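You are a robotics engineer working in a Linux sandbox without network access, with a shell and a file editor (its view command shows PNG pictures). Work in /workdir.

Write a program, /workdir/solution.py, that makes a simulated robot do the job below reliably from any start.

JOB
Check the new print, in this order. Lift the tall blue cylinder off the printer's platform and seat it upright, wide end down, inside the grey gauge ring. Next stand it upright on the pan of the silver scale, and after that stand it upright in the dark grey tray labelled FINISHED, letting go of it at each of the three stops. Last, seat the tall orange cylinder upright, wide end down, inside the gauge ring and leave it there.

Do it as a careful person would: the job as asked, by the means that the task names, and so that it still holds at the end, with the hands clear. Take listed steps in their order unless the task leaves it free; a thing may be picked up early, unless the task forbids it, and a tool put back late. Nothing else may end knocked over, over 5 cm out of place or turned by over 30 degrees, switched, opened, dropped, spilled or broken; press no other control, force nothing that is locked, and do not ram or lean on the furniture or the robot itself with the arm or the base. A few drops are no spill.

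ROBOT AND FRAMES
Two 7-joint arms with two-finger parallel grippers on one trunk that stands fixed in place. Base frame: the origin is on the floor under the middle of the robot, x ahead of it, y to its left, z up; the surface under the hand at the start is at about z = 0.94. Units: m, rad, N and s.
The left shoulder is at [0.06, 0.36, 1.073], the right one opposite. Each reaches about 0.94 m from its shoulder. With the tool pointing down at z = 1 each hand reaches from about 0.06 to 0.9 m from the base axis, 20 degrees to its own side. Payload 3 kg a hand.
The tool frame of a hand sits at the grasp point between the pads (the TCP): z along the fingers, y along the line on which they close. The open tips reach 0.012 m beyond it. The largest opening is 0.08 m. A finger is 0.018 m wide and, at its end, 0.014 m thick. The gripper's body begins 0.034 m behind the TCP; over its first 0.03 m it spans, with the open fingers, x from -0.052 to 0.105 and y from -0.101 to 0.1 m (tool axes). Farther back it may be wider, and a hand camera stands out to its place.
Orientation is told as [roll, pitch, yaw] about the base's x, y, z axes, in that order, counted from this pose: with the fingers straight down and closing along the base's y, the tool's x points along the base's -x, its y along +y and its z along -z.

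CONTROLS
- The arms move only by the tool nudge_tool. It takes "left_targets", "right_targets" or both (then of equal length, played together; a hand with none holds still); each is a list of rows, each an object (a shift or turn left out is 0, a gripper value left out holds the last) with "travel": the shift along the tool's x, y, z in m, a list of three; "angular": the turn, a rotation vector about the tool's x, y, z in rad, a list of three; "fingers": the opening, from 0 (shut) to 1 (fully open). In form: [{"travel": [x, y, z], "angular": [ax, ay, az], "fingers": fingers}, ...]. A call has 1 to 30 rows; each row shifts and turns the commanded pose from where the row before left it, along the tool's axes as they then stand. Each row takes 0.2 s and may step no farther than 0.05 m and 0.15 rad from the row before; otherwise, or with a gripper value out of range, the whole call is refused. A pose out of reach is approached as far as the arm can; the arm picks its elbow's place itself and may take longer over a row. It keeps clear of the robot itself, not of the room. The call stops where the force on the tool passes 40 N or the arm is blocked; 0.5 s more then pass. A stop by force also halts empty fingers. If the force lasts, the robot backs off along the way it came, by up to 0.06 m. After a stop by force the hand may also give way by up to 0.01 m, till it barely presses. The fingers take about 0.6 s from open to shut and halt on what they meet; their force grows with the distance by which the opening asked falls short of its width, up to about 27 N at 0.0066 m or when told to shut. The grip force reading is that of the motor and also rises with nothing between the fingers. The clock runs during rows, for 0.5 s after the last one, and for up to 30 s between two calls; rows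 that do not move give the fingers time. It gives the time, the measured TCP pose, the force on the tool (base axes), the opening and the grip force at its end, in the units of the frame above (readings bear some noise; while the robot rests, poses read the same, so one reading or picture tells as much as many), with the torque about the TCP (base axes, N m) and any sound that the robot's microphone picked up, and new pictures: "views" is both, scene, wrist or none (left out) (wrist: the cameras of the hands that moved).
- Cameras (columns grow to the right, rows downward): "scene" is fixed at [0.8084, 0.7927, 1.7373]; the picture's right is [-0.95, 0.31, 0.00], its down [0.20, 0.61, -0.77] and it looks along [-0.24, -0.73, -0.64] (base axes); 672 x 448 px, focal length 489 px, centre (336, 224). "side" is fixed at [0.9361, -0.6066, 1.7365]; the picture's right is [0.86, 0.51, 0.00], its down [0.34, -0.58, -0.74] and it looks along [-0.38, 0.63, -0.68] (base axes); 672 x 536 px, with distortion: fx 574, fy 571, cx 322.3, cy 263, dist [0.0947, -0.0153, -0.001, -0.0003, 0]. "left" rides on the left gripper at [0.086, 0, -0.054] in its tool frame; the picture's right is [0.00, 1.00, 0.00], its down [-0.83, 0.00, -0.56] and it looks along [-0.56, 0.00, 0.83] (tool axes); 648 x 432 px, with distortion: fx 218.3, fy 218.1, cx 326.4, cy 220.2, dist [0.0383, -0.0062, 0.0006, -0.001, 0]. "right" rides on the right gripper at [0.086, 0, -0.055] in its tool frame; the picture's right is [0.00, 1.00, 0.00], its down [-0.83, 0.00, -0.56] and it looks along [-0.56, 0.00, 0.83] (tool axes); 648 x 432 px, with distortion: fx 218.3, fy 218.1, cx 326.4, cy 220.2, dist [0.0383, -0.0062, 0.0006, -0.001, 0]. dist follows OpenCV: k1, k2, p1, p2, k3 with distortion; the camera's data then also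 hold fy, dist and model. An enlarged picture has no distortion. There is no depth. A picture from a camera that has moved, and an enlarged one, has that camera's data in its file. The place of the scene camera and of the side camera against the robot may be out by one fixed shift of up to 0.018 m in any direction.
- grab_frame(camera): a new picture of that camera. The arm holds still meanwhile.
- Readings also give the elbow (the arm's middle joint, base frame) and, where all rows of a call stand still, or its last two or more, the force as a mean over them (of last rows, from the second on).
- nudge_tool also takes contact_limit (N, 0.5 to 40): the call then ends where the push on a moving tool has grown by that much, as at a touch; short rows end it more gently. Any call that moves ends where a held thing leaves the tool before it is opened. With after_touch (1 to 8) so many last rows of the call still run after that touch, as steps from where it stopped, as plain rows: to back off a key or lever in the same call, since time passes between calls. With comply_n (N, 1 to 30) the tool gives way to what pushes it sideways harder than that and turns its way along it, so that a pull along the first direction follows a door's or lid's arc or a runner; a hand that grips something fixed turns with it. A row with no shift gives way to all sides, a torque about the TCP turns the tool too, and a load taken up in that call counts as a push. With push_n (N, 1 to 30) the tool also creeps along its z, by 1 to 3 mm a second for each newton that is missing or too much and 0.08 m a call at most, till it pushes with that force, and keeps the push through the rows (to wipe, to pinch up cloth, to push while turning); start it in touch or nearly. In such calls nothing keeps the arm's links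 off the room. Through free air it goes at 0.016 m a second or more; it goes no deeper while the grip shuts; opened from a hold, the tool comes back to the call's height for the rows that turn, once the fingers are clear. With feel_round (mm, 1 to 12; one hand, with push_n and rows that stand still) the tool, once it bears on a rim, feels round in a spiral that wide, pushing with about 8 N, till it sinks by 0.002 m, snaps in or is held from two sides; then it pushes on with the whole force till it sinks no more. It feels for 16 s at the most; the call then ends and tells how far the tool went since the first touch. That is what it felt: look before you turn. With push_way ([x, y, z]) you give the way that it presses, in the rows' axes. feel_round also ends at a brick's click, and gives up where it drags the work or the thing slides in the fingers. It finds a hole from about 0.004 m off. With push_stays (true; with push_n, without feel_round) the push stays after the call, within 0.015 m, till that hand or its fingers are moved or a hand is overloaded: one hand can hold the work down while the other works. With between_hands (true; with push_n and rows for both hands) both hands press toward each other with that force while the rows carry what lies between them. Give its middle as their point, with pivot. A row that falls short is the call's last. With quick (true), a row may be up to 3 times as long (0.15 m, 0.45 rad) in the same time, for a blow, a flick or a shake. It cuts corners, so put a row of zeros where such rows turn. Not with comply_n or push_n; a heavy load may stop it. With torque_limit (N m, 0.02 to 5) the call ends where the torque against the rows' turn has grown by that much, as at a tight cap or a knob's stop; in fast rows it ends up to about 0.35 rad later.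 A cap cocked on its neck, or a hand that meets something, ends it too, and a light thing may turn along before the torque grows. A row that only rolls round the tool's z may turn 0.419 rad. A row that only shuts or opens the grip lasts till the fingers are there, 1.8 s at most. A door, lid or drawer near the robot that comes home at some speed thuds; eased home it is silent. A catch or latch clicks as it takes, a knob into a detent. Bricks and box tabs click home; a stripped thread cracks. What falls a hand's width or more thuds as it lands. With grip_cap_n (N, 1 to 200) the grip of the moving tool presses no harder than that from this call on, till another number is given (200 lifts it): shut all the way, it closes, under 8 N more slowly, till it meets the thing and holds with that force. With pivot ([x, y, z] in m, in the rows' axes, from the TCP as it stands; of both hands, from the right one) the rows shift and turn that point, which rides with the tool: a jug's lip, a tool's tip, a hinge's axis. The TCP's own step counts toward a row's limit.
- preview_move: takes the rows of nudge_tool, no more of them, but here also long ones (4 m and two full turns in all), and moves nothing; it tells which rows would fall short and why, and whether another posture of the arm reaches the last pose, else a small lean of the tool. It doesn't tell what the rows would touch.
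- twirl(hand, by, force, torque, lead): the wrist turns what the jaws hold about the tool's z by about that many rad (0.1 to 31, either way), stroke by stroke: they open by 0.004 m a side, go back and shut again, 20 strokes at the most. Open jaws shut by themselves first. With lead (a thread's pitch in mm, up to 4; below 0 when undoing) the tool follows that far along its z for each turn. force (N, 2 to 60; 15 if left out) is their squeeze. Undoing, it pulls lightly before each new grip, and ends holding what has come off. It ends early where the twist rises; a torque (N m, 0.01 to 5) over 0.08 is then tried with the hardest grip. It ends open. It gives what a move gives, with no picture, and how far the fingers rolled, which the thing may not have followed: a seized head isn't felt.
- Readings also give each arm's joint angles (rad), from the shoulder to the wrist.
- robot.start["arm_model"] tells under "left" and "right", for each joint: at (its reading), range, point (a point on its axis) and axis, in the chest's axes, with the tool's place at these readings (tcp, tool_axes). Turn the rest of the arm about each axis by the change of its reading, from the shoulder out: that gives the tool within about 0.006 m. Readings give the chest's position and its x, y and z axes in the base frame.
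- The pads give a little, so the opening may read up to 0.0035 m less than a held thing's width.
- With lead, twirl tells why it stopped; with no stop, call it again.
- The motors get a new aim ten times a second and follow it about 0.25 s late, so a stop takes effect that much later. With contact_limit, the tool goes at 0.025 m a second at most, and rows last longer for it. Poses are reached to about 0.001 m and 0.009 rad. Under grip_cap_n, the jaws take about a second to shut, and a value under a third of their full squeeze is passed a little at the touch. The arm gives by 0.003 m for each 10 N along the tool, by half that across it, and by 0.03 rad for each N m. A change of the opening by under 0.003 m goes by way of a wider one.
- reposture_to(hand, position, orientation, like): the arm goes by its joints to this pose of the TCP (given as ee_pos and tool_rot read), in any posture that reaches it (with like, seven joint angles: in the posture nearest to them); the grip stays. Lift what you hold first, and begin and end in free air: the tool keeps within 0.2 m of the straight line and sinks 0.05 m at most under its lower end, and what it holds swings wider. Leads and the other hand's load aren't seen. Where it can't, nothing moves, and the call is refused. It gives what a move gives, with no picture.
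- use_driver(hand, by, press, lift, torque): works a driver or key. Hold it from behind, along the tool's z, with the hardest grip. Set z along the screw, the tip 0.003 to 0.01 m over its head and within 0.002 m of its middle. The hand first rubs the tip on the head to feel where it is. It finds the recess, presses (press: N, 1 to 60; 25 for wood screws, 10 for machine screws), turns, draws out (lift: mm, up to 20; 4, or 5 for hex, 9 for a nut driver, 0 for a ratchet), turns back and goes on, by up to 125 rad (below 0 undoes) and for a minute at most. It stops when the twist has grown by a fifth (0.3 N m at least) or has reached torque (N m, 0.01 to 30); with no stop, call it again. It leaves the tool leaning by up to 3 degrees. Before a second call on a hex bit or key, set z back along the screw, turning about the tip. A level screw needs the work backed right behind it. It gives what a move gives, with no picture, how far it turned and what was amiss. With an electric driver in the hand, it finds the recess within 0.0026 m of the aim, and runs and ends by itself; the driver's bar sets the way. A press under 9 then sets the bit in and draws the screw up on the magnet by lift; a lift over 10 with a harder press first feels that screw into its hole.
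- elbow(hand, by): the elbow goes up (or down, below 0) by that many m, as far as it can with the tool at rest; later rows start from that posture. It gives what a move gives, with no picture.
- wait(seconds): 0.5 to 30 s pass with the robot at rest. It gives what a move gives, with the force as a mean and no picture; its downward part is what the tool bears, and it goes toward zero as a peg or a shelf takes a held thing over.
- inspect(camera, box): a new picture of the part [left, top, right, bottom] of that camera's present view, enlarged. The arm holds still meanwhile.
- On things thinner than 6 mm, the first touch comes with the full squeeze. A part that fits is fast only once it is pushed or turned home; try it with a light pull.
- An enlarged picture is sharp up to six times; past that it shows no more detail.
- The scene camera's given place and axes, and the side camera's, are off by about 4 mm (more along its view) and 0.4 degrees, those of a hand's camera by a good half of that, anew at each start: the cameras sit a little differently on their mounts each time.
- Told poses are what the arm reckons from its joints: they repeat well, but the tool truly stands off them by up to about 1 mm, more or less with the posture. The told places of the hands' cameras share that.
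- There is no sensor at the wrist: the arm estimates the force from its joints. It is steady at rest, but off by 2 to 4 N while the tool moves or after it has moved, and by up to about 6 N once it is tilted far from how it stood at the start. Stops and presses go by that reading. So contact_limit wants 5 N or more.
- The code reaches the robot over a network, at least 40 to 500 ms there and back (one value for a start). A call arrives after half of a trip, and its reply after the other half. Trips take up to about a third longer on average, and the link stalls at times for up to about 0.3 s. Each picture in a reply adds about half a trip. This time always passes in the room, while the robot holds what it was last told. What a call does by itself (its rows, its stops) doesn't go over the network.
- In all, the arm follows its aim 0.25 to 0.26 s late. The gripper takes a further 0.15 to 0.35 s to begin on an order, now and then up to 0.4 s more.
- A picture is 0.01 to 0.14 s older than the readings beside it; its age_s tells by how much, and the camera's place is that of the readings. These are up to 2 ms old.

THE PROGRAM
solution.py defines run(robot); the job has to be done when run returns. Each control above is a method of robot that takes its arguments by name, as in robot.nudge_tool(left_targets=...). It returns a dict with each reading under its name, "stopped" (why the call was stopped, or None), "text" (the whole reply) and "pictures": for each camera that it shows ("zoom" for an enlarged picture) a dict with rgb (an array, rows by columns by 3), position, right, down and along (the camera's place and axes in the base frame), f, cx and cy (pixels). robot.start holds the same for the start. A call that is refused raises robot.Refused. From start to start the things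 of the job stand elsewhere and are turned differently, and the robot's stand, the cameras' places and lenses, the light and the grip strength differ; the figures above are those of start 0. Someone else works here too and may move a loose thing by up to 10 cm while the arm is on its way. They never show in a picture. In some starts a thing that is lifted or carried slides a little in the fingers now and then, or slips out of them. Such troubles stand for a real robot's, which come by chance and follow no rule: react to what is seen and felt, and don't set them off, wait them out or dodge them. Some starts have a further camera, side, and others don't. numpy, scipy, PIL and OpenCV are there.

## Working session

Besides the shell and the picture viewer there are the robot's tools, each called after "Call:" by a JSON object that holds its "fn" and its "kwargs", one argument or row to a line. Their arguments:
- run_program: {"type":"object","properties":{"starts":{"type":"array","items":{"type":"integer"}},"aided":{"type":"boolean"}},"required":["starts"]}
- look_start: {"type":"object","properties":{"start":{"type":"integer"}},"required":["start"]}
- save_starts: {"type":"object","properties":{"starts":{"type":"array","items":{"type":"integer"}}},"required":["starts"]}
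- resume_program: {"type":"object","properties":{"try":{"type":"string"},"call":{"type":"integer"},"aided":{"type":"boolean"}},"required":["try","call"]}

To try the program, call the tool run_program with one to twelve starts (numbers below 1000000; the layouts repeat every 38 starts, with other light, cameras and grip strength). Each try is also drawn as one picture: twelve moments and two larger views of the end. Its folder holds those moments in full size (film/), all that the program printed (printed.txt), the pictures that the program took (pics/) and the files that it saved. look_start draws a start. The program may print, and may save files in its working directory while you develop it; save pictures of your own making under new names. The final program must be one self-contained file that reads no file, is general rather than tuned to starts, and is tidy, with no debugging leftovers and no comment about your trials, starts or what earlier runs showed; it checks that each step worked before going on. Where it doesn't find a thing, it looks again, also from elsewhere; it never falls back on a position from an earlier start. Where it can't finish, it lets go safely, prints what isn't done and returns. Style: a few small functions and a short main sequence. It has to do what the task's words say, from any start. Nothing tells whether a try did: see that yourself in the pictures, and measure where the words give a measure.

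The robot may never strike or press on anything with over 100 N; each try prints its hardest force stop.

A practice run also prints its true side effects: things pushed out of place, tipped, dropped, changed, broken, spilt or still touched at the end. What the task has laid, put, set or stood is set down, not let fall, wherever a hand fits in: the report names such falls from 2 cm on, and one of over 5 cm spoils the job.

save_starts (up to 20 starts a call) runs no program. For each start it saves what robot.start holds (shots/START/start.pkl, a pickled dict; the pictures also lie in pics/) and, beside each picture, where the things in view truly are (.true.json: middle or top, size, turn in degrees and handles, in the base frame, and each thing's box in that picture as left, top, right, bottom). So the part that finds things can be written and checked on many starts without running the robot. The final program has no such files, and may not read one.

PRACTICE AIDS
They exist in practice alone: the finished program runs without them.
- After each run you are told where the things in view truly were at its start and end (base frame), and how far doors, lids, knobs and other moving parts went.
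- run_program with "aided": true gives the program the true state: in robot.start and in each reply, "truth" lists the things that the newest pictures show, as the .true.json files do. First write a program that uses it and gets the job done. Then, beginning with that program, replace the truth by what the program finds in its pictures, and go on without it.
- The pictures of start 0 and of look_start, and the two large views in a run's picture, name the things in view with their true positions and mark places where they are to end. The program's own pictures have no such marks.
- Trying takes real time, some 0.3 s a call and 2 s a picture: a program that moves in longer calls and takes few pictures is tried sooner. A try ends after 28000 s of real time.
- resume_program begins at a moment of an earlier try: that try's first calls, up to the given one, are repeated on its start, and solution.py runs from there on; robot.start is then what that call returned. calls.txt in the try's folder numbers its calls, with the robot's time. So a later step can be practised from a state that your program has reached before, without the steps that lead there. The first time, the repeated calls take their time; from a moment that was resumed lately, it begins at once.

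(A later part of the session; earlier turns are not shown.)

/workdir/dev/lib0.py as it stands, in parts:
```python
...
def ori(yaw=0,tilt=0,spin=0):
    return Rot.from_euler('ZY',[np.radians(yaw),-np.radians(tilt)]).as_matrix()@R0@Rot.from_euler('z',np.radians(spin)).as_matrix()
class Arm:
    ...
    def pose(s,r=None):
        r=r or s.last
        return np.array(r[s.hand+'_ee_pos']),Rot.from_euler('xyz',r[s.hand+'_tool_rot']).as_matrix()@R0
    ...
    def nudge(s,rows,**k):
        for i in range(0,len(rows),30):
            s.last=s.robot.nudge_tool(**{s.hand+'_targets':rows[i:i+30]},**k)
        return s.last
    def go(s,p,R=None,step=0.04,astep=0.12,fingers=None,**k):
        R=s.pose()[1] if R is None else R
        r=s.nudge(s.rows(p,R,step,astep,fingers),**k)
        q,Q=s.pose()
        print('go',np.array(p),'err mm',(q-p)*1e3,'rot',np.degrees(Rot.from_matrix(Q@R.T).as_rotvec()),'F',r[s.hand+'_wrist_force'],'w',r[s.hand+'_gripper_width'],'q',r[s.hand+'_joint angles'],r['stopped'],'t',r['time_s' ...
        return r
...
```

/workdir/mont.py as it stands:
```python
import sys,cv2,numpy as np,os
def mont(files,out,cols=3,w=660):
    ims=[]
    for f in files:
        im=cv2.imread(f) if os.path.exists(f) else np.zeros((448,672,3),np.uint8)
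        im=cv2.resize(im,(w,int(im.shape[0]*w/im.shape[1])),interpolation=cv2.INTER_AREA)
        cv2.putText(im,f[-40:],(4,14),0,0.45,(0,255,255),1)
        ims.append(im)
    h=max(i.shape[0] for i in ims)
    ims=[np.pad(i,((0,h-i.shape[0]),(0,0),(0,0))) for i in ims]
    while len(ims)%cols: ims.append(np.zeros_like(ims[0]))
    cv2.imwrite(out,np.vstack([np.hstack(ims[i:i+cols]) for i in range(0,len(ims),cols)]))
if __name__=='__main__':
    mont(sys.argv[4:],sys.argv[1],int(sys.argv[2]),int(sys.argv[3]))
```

Call:
{"fn": "run_program", "kwargs": {
  "starts": [0],
  "aided": true
}}

```text
start 0: the program ran to its end; ended at 23 s after 19 calls; force stops 0; side effects: none; picture: runs/004_start0/film.png
truly, at the start (base frame, m): cylinder middle [0.96, -0.217, 1.113], turned 90.0 degrees; gauge ring top [0.63, -0.03, 0.946], turned 90.0 degrees; bench scale pan top [0.512, -0.2, 0.958], turned 90.0 degrees; finished tray top [0.615, 0.298, 0.944], turned -113.0 degrees; cylinder middle [0.424, 0.256, 1.009], turned 110.0 degrees; finished tray middle [0.615, 0.298, 0.957], turned -113.0 degrees; bench scale middle [0.53, -0.2, 0.949], turned 90.0 degrees; bench scale tare button middle [0.616, -0.145, 0.959], slid to -0.0 (shut 0.0, open 0.002)
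truly, at the end (base frame, m): cylinder middle [0.623, -0.033, 1.029], turned 93.0 degrees; gauge ring top [0.63, -0.03, 0.946], turned 90.0 degrees; bench scale pan top [0.512, -0.2, 0.958], turned 90.0 degrees; finished tray top [0.615, 0.298, 0.944], turned -113.0 degrees; cylinder middle [0.424, 0.256, 1.009], turned 110.0 degrees; gauge ring middle [0.63, -0.03, 0.952], turned 90.0 degrees; bench scale tare button middle [0.616, -0.145, 0.959], slid to -0.0 (shut 0.0, open 0.002); bench scale middle [0.53, -0.2, 0.949], turned 90.0 degrees; finished tray middle [0.615, 0.298, 0.957], turned -113.0 degrees; printer stop key middle [0.981, -0.038, 1.112], slid to -0.0 (shut 0.0, open 0.003); printer heat key middle [0.981, -0.043, 1.078], slid to -0.0 (shut 0.0, open 0.003); printer print key middle [0.981, 0.014, 1.112], slid to -0.0 (shut 0.0, open 0.003); printer park key middle [0.981, -0.012, 1.078], slid to -0.0 (shut 0.0, open 0.003); cube with shifted layers middle [0.781, 0.277, 0.952], turned 136.0 degrees; printer home key middle [0.981, 0.019, 1.078], slid to -0.0 (shut 0.0, open 0.003); printer power switch middle [0.979, 0.005, 1.009], turned to 12.0 degrees (shut -12.0, open 12.0)
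truly, parts that move: bench scale tare button slides from 0 (shut) to 2 (open) mm: -0 at the start, -0 to -0 on the way, -0 at the end; printer stop key slides from 0 (shut) to 3 (open) mm: -0 at the start, -0 to -0 on the way, -0 at the end; printer heat key slides from 0 (shut) to 3 (open) mm: -0 at the start, -0 to -0 on the way, -0 at the end; printer park key slides from 0 (shut) to 3 (open) mm: -0 at the start, -0 to -0 on the way, -0 at the end; printer print key slides from 0 (shut) to 3 (open) mm: -0 at the start, -0 to -0 on the way, -0 at the end; printer home key slides from 0 (shut) to 3 (open) mm: -0 at the start, -0 to -0 on the way, -0 at the end; printer power switch turns from -12 (shut) to 12 (open) degrees: 12 at the start, 12 to 12 on the way, 12 at the end; print platform slides from 0 (shut) to 160 (open) mm: 0 at the start, 0 to 0 on the way, 0 at the end
e': 'cube with shifted layers', 'centre': [0.781, 0.277, 0.952], 'size': [0.033, 0.027, 0.025], 'yaw': 136.0, 'tilt': 0, 'foot_top_z': [0.94, 0.965]}]
go [ 0.63  -0.03   1.051] err mm [ 0.  -0.2 23.8] rot [ 0.0145 -0.0806  0.3705] F [0.7, -1.7, 0.0] w 0.0322 q [0.67, 0.14, -0.218, 2.093, -1.436, 0.197, 1.627] stopped in row 4 (right hand): the force on the tool changed by as much as was asked; the commanded pose now lies on the row's line, as far along as the tool got t 19.2
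time_s: 19.2
left_ee_pos: [0.5261, 0.2419, 1.3525]
left_tool_rot: [0.0, 0.0, 0.0]
left_wrist_force: [-0.3, -1.3, -0.8]
left_wrist_torque: [0.17, 0.02, -0.09]
left_gripper_width: 0.0799
left_grasp_force: 0.1
left_joint angles: [0.115, -0.15, 0.115, 1.506, 0.017, 1.784, 0.234]
left_elbow: [0.0929, 0.3469, 1.3979]
right_ee_pos: [0.63, -0.0302, 1.0748]
right_tool_rot: [0.0, -0.909, 0.181]
right_wrist_force: [0.7, -1.7, 0.0]
right_wrist_torque: [0.1, -0.15, 0.26]
right_gripper_width: 0.0322
right_grasp_force: 27.1
right_joint angles: [0.67, 0.14, -0.218, 2.093, -1.436, 0.197, 1.627]
right_elbow: [0.1679, -0.2971, 1.375]
right joints allow a turn about the tool's z of: [0.349, -5.236]
chest position: [0.0001, 0.0001, 1.0731]
chest axes: [[1.0, 0.0, 0.0], [0.0, 1.0, 0.0], [0.0, 0.0, 1.0]]
stopped in row 4 (right hand): the force on the tool changed by as much as was asked; the commanded pose now lies on the row's line, as far along as the tool got
grip time_s: 20.6
left_ee_pos: [0.5261, 0.242, 1.3525]
left_tool_rot: [0.0, 0.0, 0.0]
left_wrist_force: [-0.2, -1.8, -0.7]
left_mean force: [-0.16, -1.65, -0.79]
left_wrist_torque: [0.14, -0.05, -0.08]
left_gripper_width: 0.0799
left_grasp_force: 0.1
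left_joint angles: [0.115, -0.15, 0.115, 1.506, 0.017, 1.784, 0.234]
left_elbow: [0.0929, 0.3469, 1.3979]
right_ee_pos: [0.6301, -0.0303, 1.0748]
right_tool_rot: [0.002, -0.91, 0.171]
right_wrist_force: [0.5, -2.0, -1.1]
right_mean force: [0.66, -1.72, -0.82]
right_wrist_torque: [0.2, -0.22, 0.18]
right_gripper_width: 0.0799
right_grasp_force: 0.0
right_joint angles: [0.672, 0.138, -0.216, 2.093, -1.433, 0.206, 1.632]
right_elbow: [0.1679, -0.2971, 1.375]
right joints allow a turn about the tool's z of: [0.349, -5.236]
chest position: [0.0001, 0.0001, 1.0731]
chest axes: [[1.0, 0.0, 0.0], [0.0, 1.0, 0.0], [0.0, 0.0, 1.0]]
go [ 0.5525 -0.044   1.1364] err mm [1.3039 0.6837 0.3339] rot [-0.1254  0.302  -0.006 ] F [0.6, -0.8, -1.4] w 0.0799 q [0.71, -0.164, -0.166, 2.318, -1.229, 0.325, 1.424] None t 22.6
```

```bash
cd /workdir; ls runs/004_start0 runs/004_start0/pics; cat runs/004_start0/calls.txt | cut -c1-150; grep -E "^(go|zoom|dict_keys|row|The|all|All)" runs/004_start0/printed.txt | cut -c1-420; grep -n -i -E "short|reach" runs/004_start0/printed.txt | cut -c1-300
```

```text
runs/004_start0:
calls.txt
film
film.png
pics
printed.txt
solution.py

runs/004_start0/pics:
000_left.json
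000_left.png
000_right.json
000_right.png
000_scene.json
000_scene.png
000_side.json
000_side.png
001_right.json
001_right.png
002_zoom.json
002_zoom.png
003_right.json
003_right.png
004_zoom.json
004_zoom.png
005_right.json
005_right.png
005_scene.json
005_scene.png
006_zoom.json
006_zoom.png
008_right.json
008_right.png
009_zoom.json
009_zoom.png
010_right.json
010_right.png
010_scene.json
010_scene.png
011_right.json
011_right.png
012_right.json
012_right.png
012_scene.json
012_scene.png
013_right.json
013_right.png
013_scene.json
013_scene.png
015_right.json
015_right.png
015_scene.json
015_scene.png
016_right.json
016_right.png
016_scene.json
016_scene.png
017_right.json
017_right.png
017_scene.json
017_scene.png
018_right.json
018_right.png
019_right.json
019_right.png
019_scene.json
019_scene.png
1 2.6 s nudge_tool
2 2.7 s inspect
3 3.9 s nudge_tool
4 4.0 s inspect
5 6.2 s nudge_tool
6 6.3 s inspect
7 6.4 s preview_move
8 7.6 s nudge_tool
9 7.7 s inspect
10 9.2 s nudge_tool
11 10.9 s nudge_tool
12 12.5 s nudge_tool
13 14.4 s nudge_tool
14 14.5 s preview_move
15 16.9 s nudge_tool
16 17.7 s nudge_tool
17 19.2 s nudge_tool
18 20.6 s nudge_tool
19 22.6 s nudge_tool
go [ 0.63  -0.03   1.106] err mm [-1.   0.4  0.6] rot [-0.1146  0.1146  0.0001] F [-0.2, -0.5, 1.3] w 0.0799 q [0.283, 0.339, 0.29, 1.538, -0.099, 1.285, 0.585] None t 2.6
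dict_keys(['stopped', 'text', 'time_s', 'left_ee_pos', 'left_tool_rot', 'left_wrist_force', 'left_wrist_torque', 'left_gripper_width', 'left_grasp_force', 'left_joint angles', 'left_elbow', 'right_ee_pos', 'right_tool_rot', 'right_wrist_force', 'right_wrist_torque', 'right_gripper_width', 'right_grasp_force', 'right_joint angles', 'right_elbow', "right joints allow a turn about the tool's z of", 'chest position', 'ch
zoom right [261, 111, 396, 228] {'position': array([ 0.5427, -0.0313,  1.1605]), 'right': array([ 0.0005,  1.    , -0.0024]), 'down': array([0.8283, 0.0009, 0.5603]), 'along': array([ 0.5603, -0.0023, -0.8283]), 'f': 819.3, 'cx': 315.9, 'cy': 406.9, 'age_s': 0.037, 'rgb': (436, 648, 3)}
go [ 0.716 -0.03   1.066] err mm [ 0.3 -0.8  0. ] rot [ 0.1146  0.1146 -0.0001] F [0.9, -0.2, 1.8] w 0.0799 q [0.3, 0.648, 0.25, 1.161, -0.152, 1.351, 0.534] None t 3.9
zoom right [200, 0, 461, 163] {'position': array([ 0.6302, -0.0322,  1.1192]), 'right': array([0.001 , 1.    , 0.0019]), 'down': array([ 0.8269, -0.0018,  0.5623]), 'along': array([ 0.5623,  0.001 , -0.8269]), 'f': 549.8, 'cx': 313.3, 'cy': 539.4, 'age_s': 0.035, 'rgb': (436, 648, 3)}
go [ 0.8664 -0.2302  1.2279] err mm [-0.059  -0.4396  0.2206] rot [-0.093  -0.0961  0.2297] F [1.3, 0.1, -1.9] w 0.0799 q [-0.002, 0.443, 0.192, 1.44, -0.211, 0.36, 0.148] None t 6.2
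zoom right [277, 3, 391, 234] {'position': array([ 0.7705, -0.246 ,  1.1934]), 'right': array([-0.1411,  0.99  , -0.0031]), 'down': array([0.0629, 0.012 , 0.998 ]), 'along': array([ 0.988 ,  0.1406, -0.0639]), 'f': 423.0, 'cx': 309.2, 'cy': 409.5, 'age_s': 0.038, 'rgb': (436, 648, 3)}
go [ 0.921  -0.2225  1.1848] err mm [-0.5829  0.3835 -0.3831] rot [ 0.1813 -0.2892 -0.3133] F [1.2, -0.7, -0.4] w 0.0799 q [0.049, 0.681, 0.157, 1.171, -0.234, 0.387, 0.164] None t 7.6
zoom right [243, 0, 429, 344] {'position': array([ 0.8247, -0.237 ,  1.1498]), 'right': array([-0.1342,  0.991 ,  0.0002]), 'down': array([0.0619, 0.0081, 0.9981]), 'along': array([ 0.989 ,  0.1341, -0.0624]), 'f': 283.0, 'cx': 311.5, 'cy': 277.5, 'age_s': 0.019, 'rgb': (436, 648, 3)}
go [ 0.96  -0.217  1.154] err mm [-0.2 -0.2  0.1] rot [ 0.0263  0.3259 -0.1177] F [1.4, -0.4, -1.3] w 0.0799 q [0.079, 0.927, 0.159, 0.819, -0.222, 0.503, 0.119] None t 9.2
go [ 0.96  -0.217  1.174] err mm [ 0.4  0.5 -0.2] rot [-0.0745  0.0224  0.2176] F [1.4, -1.6, -1.5] w 0.0322 q [0.084, 0.946, 0.166, 0.74, -0.215, 0.559, 0.099] None t 12.5
go [ 0.79  -0.217  1.174] err mm [-0.5 -0.8 -0.3] rot [-0.0745  0.0224  0.2176] F [1.6, -2.3, -1.8] w 0.0322 q [0.084, 0.239, 0.093, 1.868, -0.291, 0.133, 0.29] None t 14.4
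go [ 0.63  -0.03   1.096] err mm [1.3 1.  0.5] rot [-0.0361 -0.2055 -0.5793] F [0.7, -1.4, -1.4] w 0.0322 q [0.674, 0.106, -0.204, 2.094, -1.318, 0.234, 1.517] None t 16.9
go [ 0.63  -0.03   1.086] err mm [-0.5 -0.1 -0.1] rot [0.188  0.3577 0.514 ] F [0.4, -0.9, -1.6] w 0.0322 q [0.667, 0.119, -0.211, 2.1, -1.351, 0.202, 1.541] None t 17.7
go [ 0.63  -0.03   1.051] err mm [ 0.  -0.2 23.8] rot [ 0.0145 -0.0806  0.3705] F [0.7, -1.7, 0.0] w 0.0322 q [0.67, 0.14, -0.218, 2.093, -1.436, 0.197, 1.627] stopped in row 4 (right hand): the force on the tool changed by as much as was asked; the commanded pose now lies on the row's line, as far along as the tool got t 19.2
go [ 0.5525 -0.044   1.1364] err mm [1.3039 0.6837 0.3339] rot [-0.1254  0.302  -0.006 ] F [0.6, -0.8, -1.4] w 0.0799 q [0.71, -0.164, -0.166, 2.318, -1.229, 0.325, 1.424] None t 22.6
30:every row is in reach
58:every row is in reach
```

View /workdir/runs/004_start0/film.png

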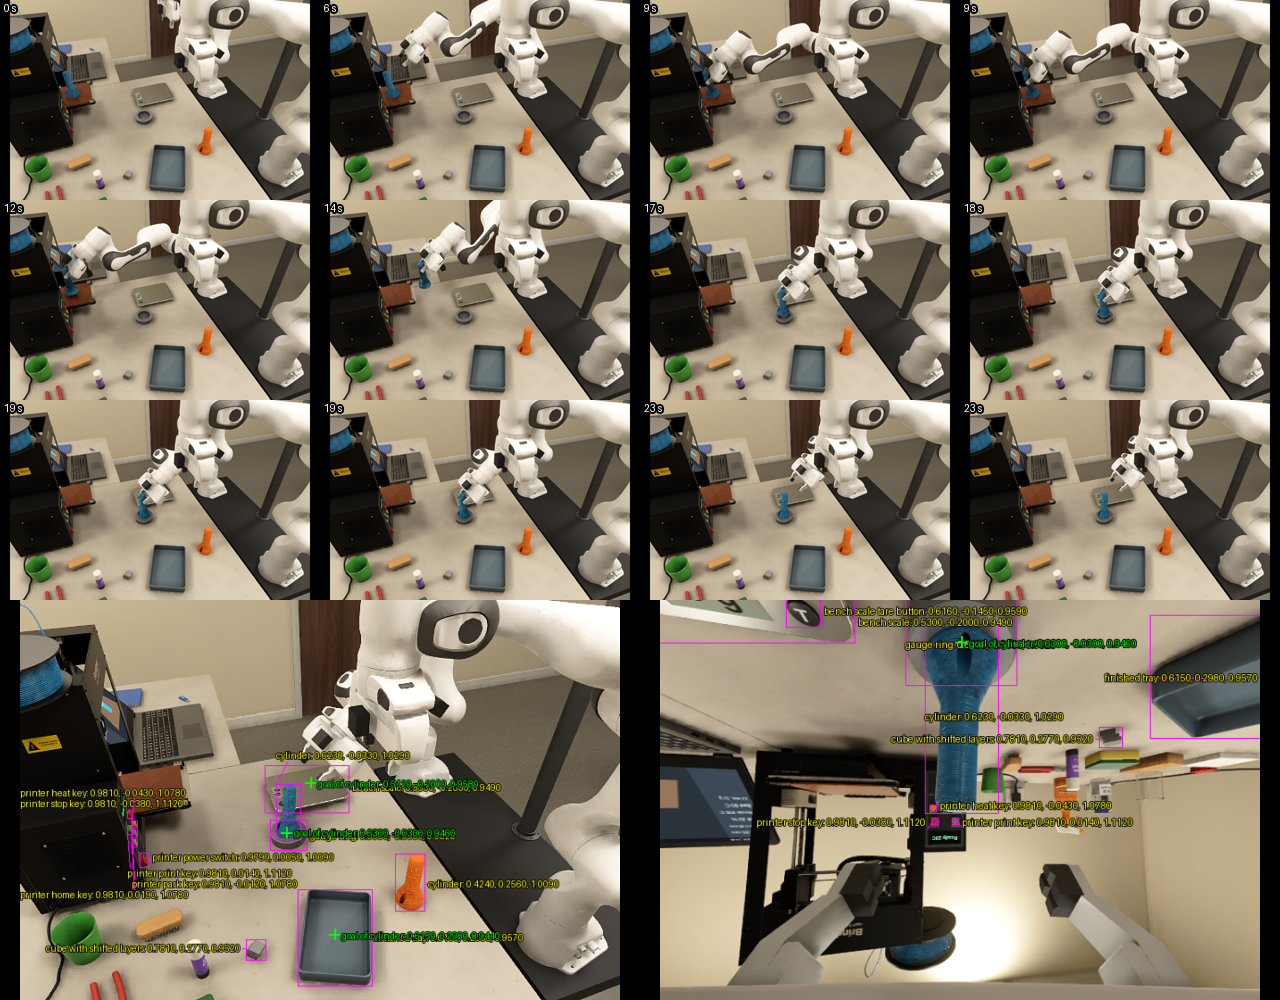

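```bash
cd /workdir; P=runs/004_start0/pics; python3 mont.py mine/m.png 3 648 $P/002_zoom.png $P/004_zoom.png $P/006_zoom.png $P/009_zoom.png $P/010_right.png $P/012_right.png $P/015_right.png $P/016_right.png $P/017_right.png; grep -o "\[{'name': 'cylinder'[^}]*}" runs/004_start0/printed.txt; grep -o "{'name': '[a-z ]*ring[^}]*}" runs/004_start0/printed.txt | sort -u
```

```text
[{'name': 'cylinder', 'centre': [0.96, -0.217, 1.113], 'size': [0.063, 0.063, 0.138], 'yaw': 90.0, 'tilt': 0, 'foot_top_z': [1.044, 1.182]}
[{'name': 'cylinder', 'centre': [0.63, -0.029, 1.045], 'size': [0.063, 0.063, 0.138], 'yaw': 93.0, 'tilt': 0, 'foot_top_z': [0.975, 1.114]}
{'name': 'gauge ring', 'centre': [0.63, -0.03, 0.952], 'size': [0.094, 0.094, 0.024], 'yaw': 90.0, 'tilt': 0, 'foot_top_z': [0.94, 0.964]}
{'name': 'gauge ring', 'top': [0.63, -0.03, 0.946], 'size': [0.064, 0.064], 'yaw': 90.0}
```

View /workdir/mine/m.png

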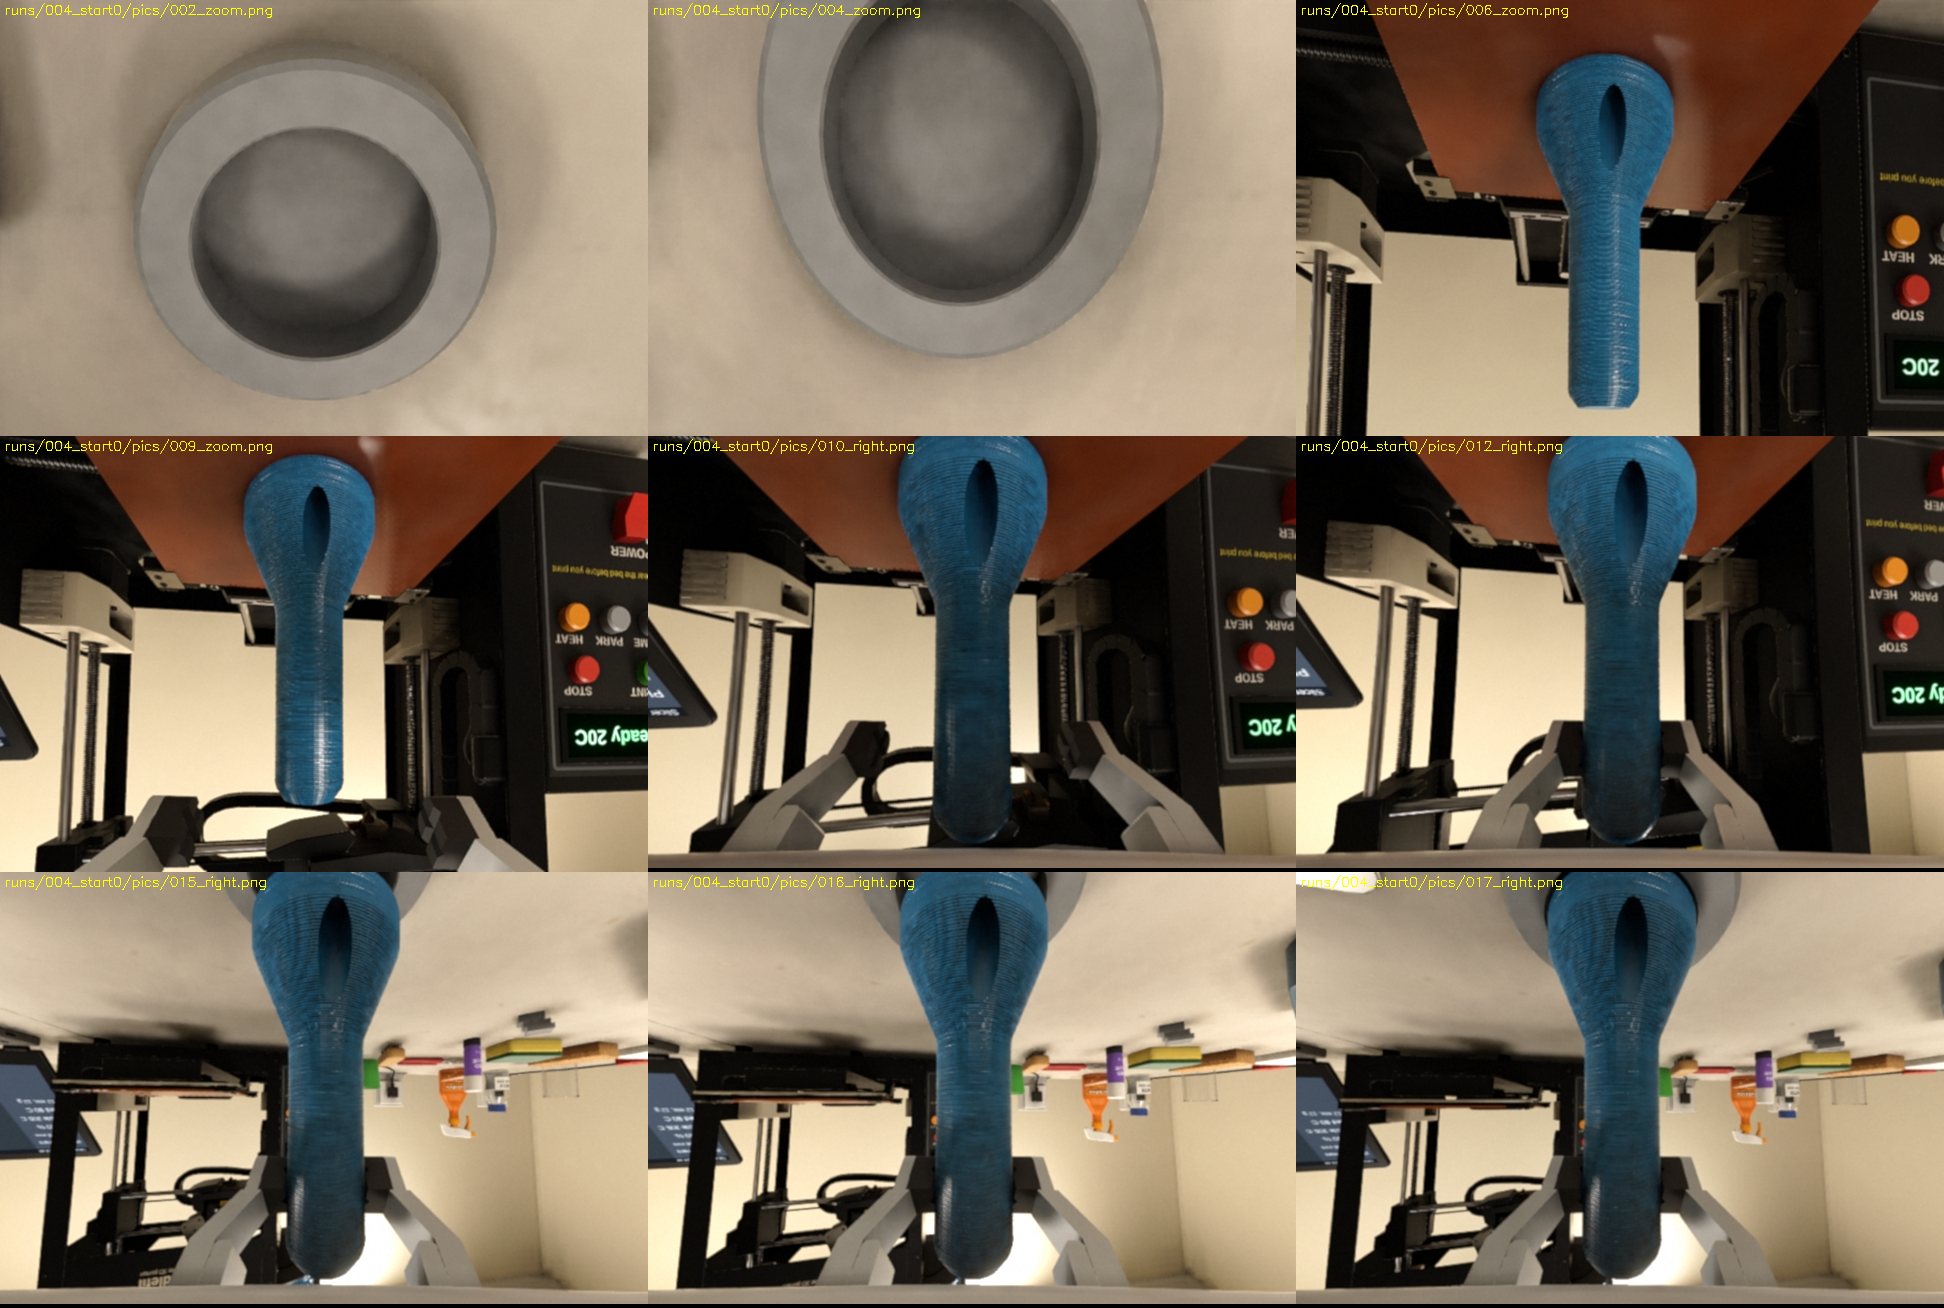

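```bash
cd /workdir; cat > dev/e2.py <<'E'
def cyl(a):
    r=a.robot.grab_frame(camera=a.hand)
    for t in r['truth']:
        if t['name']=='cylinder' and abs(t['centre'][1]+.03)<.1: return t['centre'],t['tilt']
def fine(a,p,R):
    for i in range(3):
        q,Q=a.pose()
        if np.linalg.norm(q-p)<0.00025: break
        a.go(p,R,step=0.02)
def run(robot):
    a=Arm(robot,'right'); ring=np.array([0.63,-0.03,0.946]); R=ori(10,52)
    for off in [(0,-0.001),(-0.001,-0.001),(-0.002,-0.001),(0.002,0.001),(-0.003,0.002),(0,-0.004)]:
        print('=== off',off)
        p=ring+[off[0],off[1],0.133]
        a.go(p+[0,0,0.005],R,step=0.01)
        fine(a,p,R)
        print('before',cyl(a))
        r=a.go(p-[0,0,0.028],R,step=0.002,contact_limit=5)
        print('after',cyl(a))
        if a.pose()[0][2]>1.068:
            Q=a.pose()[1]
            r=a.nudge([{'travel':[0,0,0]}]*3,push_n=8,feel_round=4,push_way=(Q.T@[0,0,-1]).tolist())
            print('FEEL',r['right_ee_pos'],r['right_wrist_force'],r['time_s'],r['stopped'],r['text'].split('\n')[-2:])
            print('after feel',cyl(a))
        a.go(a.pose()[0]*[1,1,0]+[0,0,1.085],R,step=0.005)
E
cat dev/lib0.py dev/e2.py > solution.py
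```

```text
(no output)
```

Call:
{"fn": "resume_program", "kwargs": {
  "try": "runs/004_start0",
  "call": 16,
  "aided": true
}}

```text
start 0: the program ran to its end; ended at 150 s after 60 calls; force stops 0; side effects: blue cylinder is still touched; picture: runs/005_start0/film.png
truly, at the start (base frame, m): cylinder middle [0.96, -0.217, 1.113], turned 90.0 degrees; gauge ring top [0.63, -0.03, 0.946], turned 90.0 degrees; bench scale pan top [0.512, -0.2, 0.958], turned 90.0 degrees; finished tray top [0.615, 0.298, 0.944], turned -113.0 degrees; cylinder middle [0.424, 0.256, 1.009], turned 110.0 degrees; finished tray middle [0.615, 0.298, 0.957], turned -113.0 degrees; bench scale middle [0.53, -0.2, 0.949], turned 90.0 degrees; bench scale tare button middle [0.616, -0.145, 0.959], slid to -0.0 (shut 0.0, open 0.002)
truly, at the end (base frame, m): cylinder middle [0.63, -0.034, 1.041], turned 93.0 degrees; gauge ring top [0.599, -0.032, 0.946], turned 89.0 degrees; bench scale pan top [0.512, -0.2, 0.958], turned 90.0 degrees; finished tray top [0.615, 0.298, 0.944], turned -113.0 degrees; cylinder middle [0.424, 0.256, 1.009], turned 110.0 degrees; gauge ring middle [0.599, -0.032, 0.952], turned 89.0 degrees; bench scale tare button middle [0.616, -0.145, 0.959], slid to -0.0 (shut 0.0, open 0.002); bench scale middle [0.53, -0.2, 0.949], turned 90.0 degrees; printer heat key middle [0.981, -0.043, 1.078], slid to -0.0 (shut 0.0, open 0.003); printer park key middle [0.981, -0.012, 1.078], slid to -0.0 (shut 0.0, open 0.003); printer stop key middle [0.981, -0.038, 1.112], slid to -0.0 (shut 0.0, open 0.003); printer home key middle [0.981, 0.019, 1.078], slid to -0.0 (shut 0.0, open 0.003); printer print key middle [0.981, 0.014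, 1.112], slid to -0.0 (shut 0.0, open 0.003); finished tray middle [0.615, 0.298, 0.957], turned -113.0 degrees; printer power switch middle [0.979, 0.005, 1.009], turned to 12.0 degrees (shut -12.0, open 12.0); cube with shifted layers middle [0.781, 0.277, 0.952], turned 136.0 degrees
truly, parts that move: bench scale tare button slides from 0 (shut) to 2 (open) mm: -0 at the start, -0 to -0 on the way, -0 at the end; printer stop key slides from 0 (shut) to 3 (open) mm: -0 at the start, -0 to -0 on the way, -0 at the end; printer heat key slides from 0 (shut) to 3 (open) mm: -0 at the start, -0 to -0 on the way, -0 at the end; printer park key slides from 0 (shut) to 3 (open) mm: -0 at the start, -0 to -0 on the way, -0 at the end; printer print key slides from 0 (shut) to 3 (open) mm: -0 at the start, -0 to -0 on the way, -0 at the end; printer home key slides from 0 (shut) to 3 (open) mm: -0 at the start, -0 to -0 on the way, -0 at the end; printer power switch turns from -12 (shut) to 12 (open) degrees: 12 at the start, 12 to 12 on the way, 12 at the end; print platform slides from 0 (shut) to 160 (open) mm: 0 at the start, 0 to 0 on the way, 0 at the end
4, 0.23, 1.609] None t 105.8
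go [ 0.627 -0.028  1.079] err mm [-0.1 -0.7  0.8] rot [0.4717 0.1732 0.3147] F [1.1, -1.5, -1.5] w 0.0322 q [0.607, 0.122, -0.145, 2.101, -1.405, 0.208, 1.6] None t 106.5
before ([0.627, -0.028, 1.039], 1)
go [ 0.627 -0.028  1.051] err mm [-0.3 -0.4 23.4] rot [0.4019 0.1615 0.339 ] F [0.9, -0.9, 0.4] w 0.0322 q [0.607, 0.131, -0.147, 2.1, -1.438, 0.206, 1.634] stopped in row 6 (right hand): the force on the tool changed by as much as was asked; the commanded pose now lies on the row's line, as far along as the tool got t 108.3
after ([0.627, -0.027, 1.033], 1)
FEEL [0.6261, -0.0272, 1.0742] [-1.0, -1.9, 6.5] 125.6 None ['chest position: [-0.0001, 0.0001, 1.0731]', 'chest axes: [[1.0, 0.0, 0.0002], [0.0, 1.0, 0.0], [-0.0002, 0.0, 1.0]]']
after feel ([0.626, -0.026, 1.033], 0)
go [ 0.6261 -0.0272  1.085 ] err mm [ 1.1 -0.4 -4.5] rot [0.054  0.1009 0.0024] F [1.2, -0.8, -1.2] w 0.0322 q [0.595, 0.122, -0.126, 2.1, -1.401, 0.225, 1.597] None t 126.9
=== off (0, -0.004)
go [ 0.63  -0.034  1.084] err mm [-0.5 -0.3  1. ] rot [ 0.1084 -0.0059  0.0476] F [0.8, -0.5, -0.5] w 0.0322 q [0.586, 0.113, -0.131, 2.105, -1.388, 0.215, 1.573] None t 127.6
go [ 0.63  -0.034  1.079] err mm [ 0.5  0.8 -0.2] rot [0.054  0.1009 0.0024] F [0.1, -0.8, -0.8] w 0.0322 q [0.588, 0.127, -0.133, 2.098, -1.414, 0.211, 1.602] None t 128.4
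go [ 0.63  -0.034  1.079] err mm [ 0.1 -0.7  0.5] rot [0.0639 0.0444 0.0024] F [0.2, -0.3, -1.5] w 0.0322 q [0.586, 0.124, -0.133, 2.101, -1.414, 0.209, 1.599] None t 129.2
go [ 0.63  -0.034  1.079] err mm [-0.3  0.5 -1. ] rot [-0.1083 -0.3934 -0.0277] F [0.0, -0.7, -1.2] w 0.0322 q [0.592, 0.126, -0.134, 2.098, -1.447, 0.216, 1.63] None t 129.9
before ([0.63, -0.033, 1.037], 0)
go [ 0.63  -0.034  1.051] err mm [-0.3  0.4 23.2] rot [ 0.0051 -0.4314 -0.0065] F [0.1, -0.9, 0.0] w 0.0322 q [0.59, 0.133, -0.134, 2.096, -1.466, 0.213, 1.653] stopped in row 5 (right hand): the force on the tool changed by as much as was asked; the commanded pose now lies on the row's line, as far along as the tool got t 131.6
after ([0.63, -0.033, 1.033], 0)
FEEL [0.6297, -0.0333, 1.0741] [-1.5, -0.8, 5.4] 148.9 None ['chest position: [-0.0001, 0.0001, 1.0731]', 'chest axes: [[1.0, 0.0, 0.0002], [0.0, 1.0, 0.0], [-0.0002, 0.0, 1.0]]']
after feel ([0.63, -0.033, 1.033], 0)
go [ 0.6297 -0.0333  1.085 ] err mm [ 1.  -0.8 -3.1] rot [-0.3101  0.3272 -0.1166] F [-0.1, -1.1, -2.7] w 0.0322 q [0.571, 0.12, -0.115, 2.101, -1.379, 0.22, 1.562] None t 150.2
```

```bash
cd /workdir; sed -E 's/ q \[[^]]*\]//; s/: the force on the tool.*got//; s/\[.chest pos.*//' runs/005_start0/printed.txt | cut -c1-200 | head -48
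```

```text
=== off (0, -0.001)
go [ 0.63  -0.031  1.084] err mm [ 0.5 -0.4 -0.3] rot [ 0.0142 -0.0806 -0.0305] F [0.0, -1.0, -0.9] w 0.0322 None t 18.6
go [ 0.63  -0.031  1.079] err mm [-0.4  0.2  0.1] rot [-0.0205 -0.0867 -0.0757] F [0.5, -0.8, -1.2] w 0.0322 None t 19.4
go [ 0.63  -0.031  1.079] err mm [-0.4  0.2 -0.2] rot [ 0.0142 -0.0806 -0.0305] F [0.3, -0.9, -1.0] w 0.0322 None t 20.1
go [ 0.63  -0.031  1.079] err mm [ 0.3 -0.3 -0.4] rot [ 0.0142 -0.0806 -0.0305] F [0.1, -0.9, -1.4] w 0.0322 None t 20.9
before ([0.631, -0.031, 1.037], 0)
go [ 0.63  -0.031  1.051] err mm [ 0.3 -0.1 23.6] rot [-0.0205 -0.0867 -0.0757] F [-0.1, -0.6, -0.5] w 0.0322 stopped in row 5 (right hand) t 22.6
after ([0.631, -0.031, 1.033], 0)
FEEL [0.6266, -0.0335, 1.0564] [0.4, -1.1, 0.6] 30.8 stopped in row 3 (right hand): it sank and bears again, or is held from two sides; the commanded pose is now the measured one ['chest axes: [[1.0, 
after feel ([0.627, -0.033, 1.015], 0)
go [ 0.6266 -0.0335  1.085 ] err mm [ 0.2  0.  -0.4] rot [-0.1244 -0.1053  0.0179] F [1.4, -1.4, -1.7] w 0.0322 None t 32.7
=== off (-0.001, -0.001)
go [ 0.629 -0.031  1.084] err mm [-0.2 -0.6 -0.3] rot [-0.1244 -0.1053  0.0179] F [0.6, -1.2, -1.3] w 0.0322 None t 33.4
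go [ 0.629 -0.031  1.079] err mm [0.2 0.7 1. ] rot [0.2977 0.143  0.0891] F [1.7, -1.3, -0.4] w 0.0322 None t 34.2
go [ 0.629 -0.031  1.079] err mm [-0.1 -0.1 -0.4] rot [ 0.2979  0.1427 -0.0255] F [1.6, -0.6, -0.8] w 0.0322 None t 35.0
go [ 0.629 -0.031  1.079] err mm [ 0.  -0.2  0.1] rot [-0.4015 -0.1562  0.0576] F [1.4, -1.1, -0.8] w 0.0322 None t 35.7
before ([0.629, -0.031, 1.038], 1)
go [ 0.629 -0.031  1.051] err mm [ 0.3 -0.4 23.7] rot [-0.2976 -0.137   0.0786] F [1.7, -0.6, 0.3] w 0.0322 stopped in row 5 (right hand) t 37.5
after ([0.63, -0.031, 1.033], 1)
FEEL [0.6292, -0.0314, 1.0742] [0.4, -0.3, 3.9] 54.7 None 
after feel ([0.631, -0.03, 1.033], 2)
go [ 0.6292 -0.0314  1.085 ] err mm [ 0.4 -0.3 -3.9] rot [-0.4538  0.1264 -0.1705] F [0.0, -0.6, -2.2] w 0.0322 None t 56.0
=== off (-0.002, -0.001)
go [ 0.628 -0.031  1.084] err mm [-0.2 -0.1  0.5] rot [ 0.0835 -0.0685 -0.1121] F [0.5, -0.4, -2.0] w 0.0322 None t 56.8
go [ 0.628 -0.031  1.079] err mm [-0.6  0.1 -0.2] rot [ 0.0142 -0.0806 -0.0878] F [0.5, -0.1, -0.4] w 0.0322 None t 57.5
go [ 0.628 -0.031  1.079] err mm [ 0.7 -0.4  0.2] rot [ 0.0835 -0.0685 -0.1121] F [0.3, -0.3, -1.1] w 0.0322 None t 58.3
go [ 0.628 -0.031  1.079] err mm [-0.3 -0.2  0.2] rot [ 0.0141 -0.0806 -0.2024] F [0.6, -0.3, -1.1] w 0.0322 None t 59.0
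before ([0.629, -0.03, 1.038], 2)
go [ 0.628 -0.031  1.051] err mm [ 0.1 -0.3 23.6] rot [ 0.1182 -0.0626 -0.1815] F [0.9, 0.1, 0.5] w 0.0322 stopped in row 5 (right hand) t 60.7
after ([0.629, -0.03, 1.033], 2)
FEEL [0.6283, -0.0316, 1.0567] [1.9, -1.1, -0.3] 78.3 stopped in row 3 (right hand): it sank and bears again, or is held from two sides; the commanded pose is now the measured one ['chest axes: [[1.0,
after feel ([0.629, -0.031, 1.016], 1)
go [ 0.6283 -0.0316  1.085 ] err mm [-0.1  0.  -0.2] rot [ 0.0737 -0.012   0.0025] F [0.4, -1.9, -1.8] w 0.0322 None t 80.2
=== off (0.002, 0.001)
go [ 0.632 -0.029  1.084] err mm [-0.3  0.2 -0.6] rot [0.054  0.1009 0.0024] F [-0.1, -2.1, -1.6] w 0.0322 None t 80.9
go [ 0.632 -0.029  1.079] err mm [ 0.1 -0.6  0.8] rot [ 0.0737 -0.012   0.0025] F [0.4, -1.3, -1.6] w 0.0322 None t 81.7
go [ 0.632 -0.029  1.079] err mm [ 0.8 -0.6 -0.4] rot [0.054  0.1009 0.0024] F [0.6, -1.4, -1.5] w 0.0322 None t 82.5
go [ 0.632 -0.029  1.079] err mm [-0.6  0.8  0.1] rot [-0.0982 -0.4498 -0.0278] F [1.4, -0.9, -1.4] w 0.0322 None t 83.2
before ([0.633, -0.027, 1.038], 1)
go [ 0.632 -0.029  1.051] err mm [-0.5  0.6 23.3] rot [ 0.0053 -0.4314  0.0508] F [0.7, -1.9, -0.1] w 0.0322 stopped in row 5 (right hand) t 84.9
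after ([0.633, -0.027, 1.033], 1)
FEEL [0.6316, -0.0284, 1.0741] [-0.2, -0.5, 4.7] 102.2 None 
after feel ([0.632, -0.028, 1.033], 0)
go [ 0.6316 -0.0284  1.085 ] err mm [ 0.5 -0.9 -3.7] rot [-0.1592 -0.1113 -0.1418] F [0.4, -1.2, -1.4] w 0.0322 None t 103.5
=== off (-0.003, 0.002)
go [ 0.627 -0.028  1.084] err mm [0.1 0.4 0.1] rot [ 0.0051  0.3831 -0.1124] F [1.4, -1.3, -1.5] w 0.0322 None t 104.2
go [ 0.627 -0.028  1.079] err mm [ 0.1  0.3 -0.3] rot [-0.1592 -0.1113 -0.1418] F [1.4, -1.3, -1.5] w 0.0322 None t 105.0
go [ 0.627 -0.028  1.079] err mm [ 0.1  0.4 -0.1] rot [-0.1592 -0.1113 -0.1418] F [1.5, -1.0, -1.5] w 0.0322 None t 105.8
```

```bash
cd /workdir; cat >> dev/lib0.py <<'E'
def path_rows(a,poses,step=0.002,astep=0.03):
    p0,Ra=a.pose(); out=[]
    for p,R in poses:
        rv=Rot.from_matrix(Ra.T@R).as_rotvec()
        n=int(max(1,np.ceil(np.linalg.norm(p-p0)/step),np.ceil(np.linalg.norm(rv)/astep)))
        for i in range(n):
            Ri=Ra@Rot.from_rotvec(rv*i/n).as_matrix()
            out.append({'travel':(Ri.T@(p-p0)/n).tolist(),'angular':(rv/n).tolist()})
        p0,Ra=p,R
    return out
E
cat > dev/e3.py <<'E'
def state(a):
    r=a.robot.grab_frame(camera='scene'); o={}
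    for t in r['truth']:
        if t['name']=='cylinder' and abs(t['centre'][1]+.03)<.1: o['cyl']=(t['centre'],t['tilt'])
        if t['name']=='gauge ring' and 'top' in t: o['ring']=t['top']
    return o
def run(robot):
    a=Arm(robot,'right'); R=ori(10,52); e=np.array([np.cos(.1745),np.sin(.1745),0]); ez=np.array([0,0,1.]); side=np.cross(ez,e)
    def tool(c,along,depth,th):
        T=Rot.from_rotvec(side*np.radians(th)).as_matrix()
        L=c+e*(0.0315+along)+ez*(0.018-depth)
        foot=L-T@e*0.0315
        return foot+T@ez*0.1102,T@R
    for off in [(0,0),(0.002,0),(-0.002,0),(0,0.002),(0,-0.002),(0.003,0.003),(-0.003,-0.003),(0,0.004),(-0.004,0.001),(0.003,-0.004)]:
        s=state(a); print('=== off',off,s)
        c=np.array(s['ring'])+[off[0],off[1],0]
        a.nudge(path_rows(a,[tool(c,-0.005,-0.008,12)],0.01,0.06))
        r=a.nudge(path_rows(a,[tool(c,-0.005,0.0035,12),tool(c,0.003,0.004,12),tool(c,0.005,0.010,9),tool(c,0.005,0.014,0),tool(c,0.005,0.021,0)],0.002,0.03),contact_limit=6)
        print(r['right_ee_pos'],r['right_wrist_force'],r['time_s'],(r['stopped'] or '')[:20],state(a))
        p,Q=a.pose()
        a.nudge(path_rows(a,[(p*[1,1,0]+[0,0,1.085],Q)],0.005))
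E
cat dev/lib0.py dev/e3.py > solution.py
```

```text
(no output)
```

Call:
{"fn": "resume_program", "kwargs": {
  "try": "runs/004_start0",
  "call": 16,
  "aided": true
}}

```text
start 0: the program ran to its end; ended at 98 s after 50 calls; force stops 0; side effects: blue cylinder is still touched; picture: runs/006_start0/film.png
truly, at the start (base frame, m): cylinder middle [0.96, -0.217, 1.113], turned 90.0 degrees; gauge ring top [0.63, -0.03, 0.946], turned 90.0 degrees; bench scale pan top [0.512, -0.2, 0.958], turned 90.0 degrees; finished tray top [0.615, 0.298, 0.944], turned -113.0 degrees; cylinder middle [0.424, 0.256, 1.009], turned 110.0 degrees; finished tray middle [0.615, 0.298, 0.957], turned -113.0 degrees; bench scale middle [0.53, -0.2, 0.949], turned 90.0 degrees; bench scale tare button middle [0.616, -0.145, 0.959], slid to -0.0 (shut 0.0, open 0.002)
truly, at the end (base frame, m): cylinder middle [0.678, -0.013, 1.043], turned 92.0 degrees; gauge ring top [0.677, -0.013, 0.946], turned 88.0 degrees; bench scale pan top [0.512, -0.2, 0.958], turned 90.0 degrees; finished tray top [0.615, 0.298, 0.944], turned -113.0 degrees; cylinder middle [0.424, 0.256, 1.009], turned 110.0 degrees; gauge ring middle [0.677, -0.013, 0.952], turned 88.0 degrees; bench scale tare button middle [0.616, -0.145, 0.959], slid to -0.0 (shut 0.0, open 0.002); bench scale middle [0.53, -0.2, 0.949], turned 90.0 degrees; printer park key middle [0.981, -0.012, 1.078], slid to -0.0 (shut 0.0, open 0.003); printer heat key middle [0.981, -0.043, 1.078], slid to -0.0 (shut 0.0, open 0.003); printer home key middle [0.981, 0.019, 1.078], slid to -0.0 (shut 0.0, open 0.003); printer stop key middle [0.981, -0.038, 1.112], slid to -0.0 (shut 0.0, open 0.003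); printer print key middle [0.981, 0.014, 1.112], slid to -0.0 (shut 0.0, open 0.003); printer power switch middle [0.979, 0.005, 1.009], turned to 12.0 degrees (shut -12.0, open 12.0); cube with shifted layers middle [0.781, 0.277, 0.952], turned 136.0 degrees; finished tray middle [0.615, 0.298, 0.957], turned -113.0 degrees
truly, parts that move: bench scale tare button slides from 0 (shut) to 2 (open) mm: -0 at the start, -0 to -0 on the way, -0 at the end; printer heat key slides from 0 (shut) to 3 (open) mm: -0 at the start, -0 to -0 on the way, -0 at the end; printer park key slides from 0 (shut) to 3 (open) mm: -0 at the start, -0 to -0 on the way, -0 at the end; printer stop key slides from 0 (shut) to 3 (open) mm: -0 at the start, -0 to -0 on the way, -0 at the end; printer home key slides from 0 (shut) to 3 (open) mm: -0 at the start, -0 to -0 on the way, -0 at the end; printer print key slides from 0 (shut) to 3 (open) mm: -0 at the start, -0 to -0 on the way, -0 at the end; printer power switch turns from -12 (shut) to 12 (open) degrees: 12 at the start, 12 to 12 on the way, 12 at the end; print platform slides from 0 (shut) to 160 (open) mm: 0 at the start, 0 to 0 on the way, 0 at the end
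=== off (0, 0) {'cyl': ([0.63, -0.029, 1.043], 0), 'ring': [0.63, -0.03, 0.946]}
[0.6496, -0.0251, 1.0694] [0.0, -1.1, 1.3] 23.5 stopped in row 18 (r {'cyl': ([0.645, -0.026, 1.028], 7), 'ring': [0.636, -0.027, 0.946]}
=== off (0.002, 0) {'cyl': ([0.645, -0.026, 1.042], 7), 'ring': [0.637, -0.028, 0.96]}
[0.6438, -0.0272, 1.0681] [0.9, -1.4, -1.9] 32.4  {'cyl': ([0.644, -0.026, 1.027], 0), 'ring': [0.643, -0.027, 0.946]}
=== off (-0.002, 0) {'cyl': ([0.644, -0.027, 1.043], 0), 'ring': [0.643, -0.027, 0.946]}
[0.6597, -0.0227, 1.0693] [0.4, -0.8, 2.3] 39.7 stopped in row 19 (r {'cyl': ([0.655, -0.023, 1.028], 7), 'ring': [0.647, -0.024, 0.946]}
=== off (0, 0.002) {'cyl': ([0.656, -0.024, 1.042], 6), 'ring': [0.649, -0.025, 0.959]}
[0.6545, -0.0222, 1.0668] [-0.2, -0.9, -1.3] 48.6  {'cyl': ([0.654, -0.021, 1.026], 0), 'ring': [0.654, -0.022, 0.946]}
=== off (0, -0.002) {'cyl': ([0.655, -0.022, 1.044], 0), 'ring': [0.654, -0.021, 0.946]}
[0.6724, -0.0192, 1.0689] [-0.7, -0.5, 1.2] 55.9 stopped in row 19 (r {'cyl': ([0.668, -0.019, 1.028], 7), 'ring': [0.66, -0.021, 0.946]}
=== off (0.003, 0.003) {'cyl': ([0.669, -0.02, 1.043], 7), 'ring': [0.661, -0.021, 0.961]}
[0.6695, -0.0165, 1.0683] [0.5, -1.5, -1.0] 65.0  {'cyl': ([0.67, -0.016, 1.027], 1), 'ring': [0.669, -0.017, 0.946]}
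=== off (-0.003, -0.003) {'cyl': ([0.669, -0.016, 1.045], 1), 'ring': [0.669, -0.017, 0.946]}
[0.6862, -0.0152, 1.0695] [1.0, -1.4, 1.4] 72.3 stopped in row 19 (r {'cyl': ([0.681, -0.015, 1.029], 8), 'ring': [0.672, -0.016, 0.946]}
=== off (0, 0.004) {'cyl': ([0.682, -0.016, 1.041], 7), 'ring': [0.674, -0.017, 0.958]}
[0.6788, -0.0117, 1.0746] [0.0, -1.1, 0.0] 81.1 stopped in row 28 (r {'cyl': ([0.679, -0.011, 1.033], 0), 'ring': [0.666, -0.014, 0.946]}
=== off (-0.004, 0.001) {'cyl': ([0.679, -0.012, 1.043], 0), 'ring': [0.666, -0.014, 0.946]}
[0.6819, -0.0095, 1.0693] [-0.2, -1.0, 0.2] 88.1 stopped in row 19 (r {'cyl': ([0.677, -0.01, 1.028], 8), 'ring': [0.668, -0.011, 0.946]}
=== off (0.003, -0.004) {'cyl': ([0.677, -0.009, 1.042], 7), 'ring': [0.67, -0.01, 0.959]}
[0.6777, -0.013, 1.0741] [0.9, -1.0, 0.0] 96.9 stopped in row 28 (r {'cyl': ([0.677, -0.012, 1.033], 1), 'ring': [0.677, -0.013, 0.946]}
```

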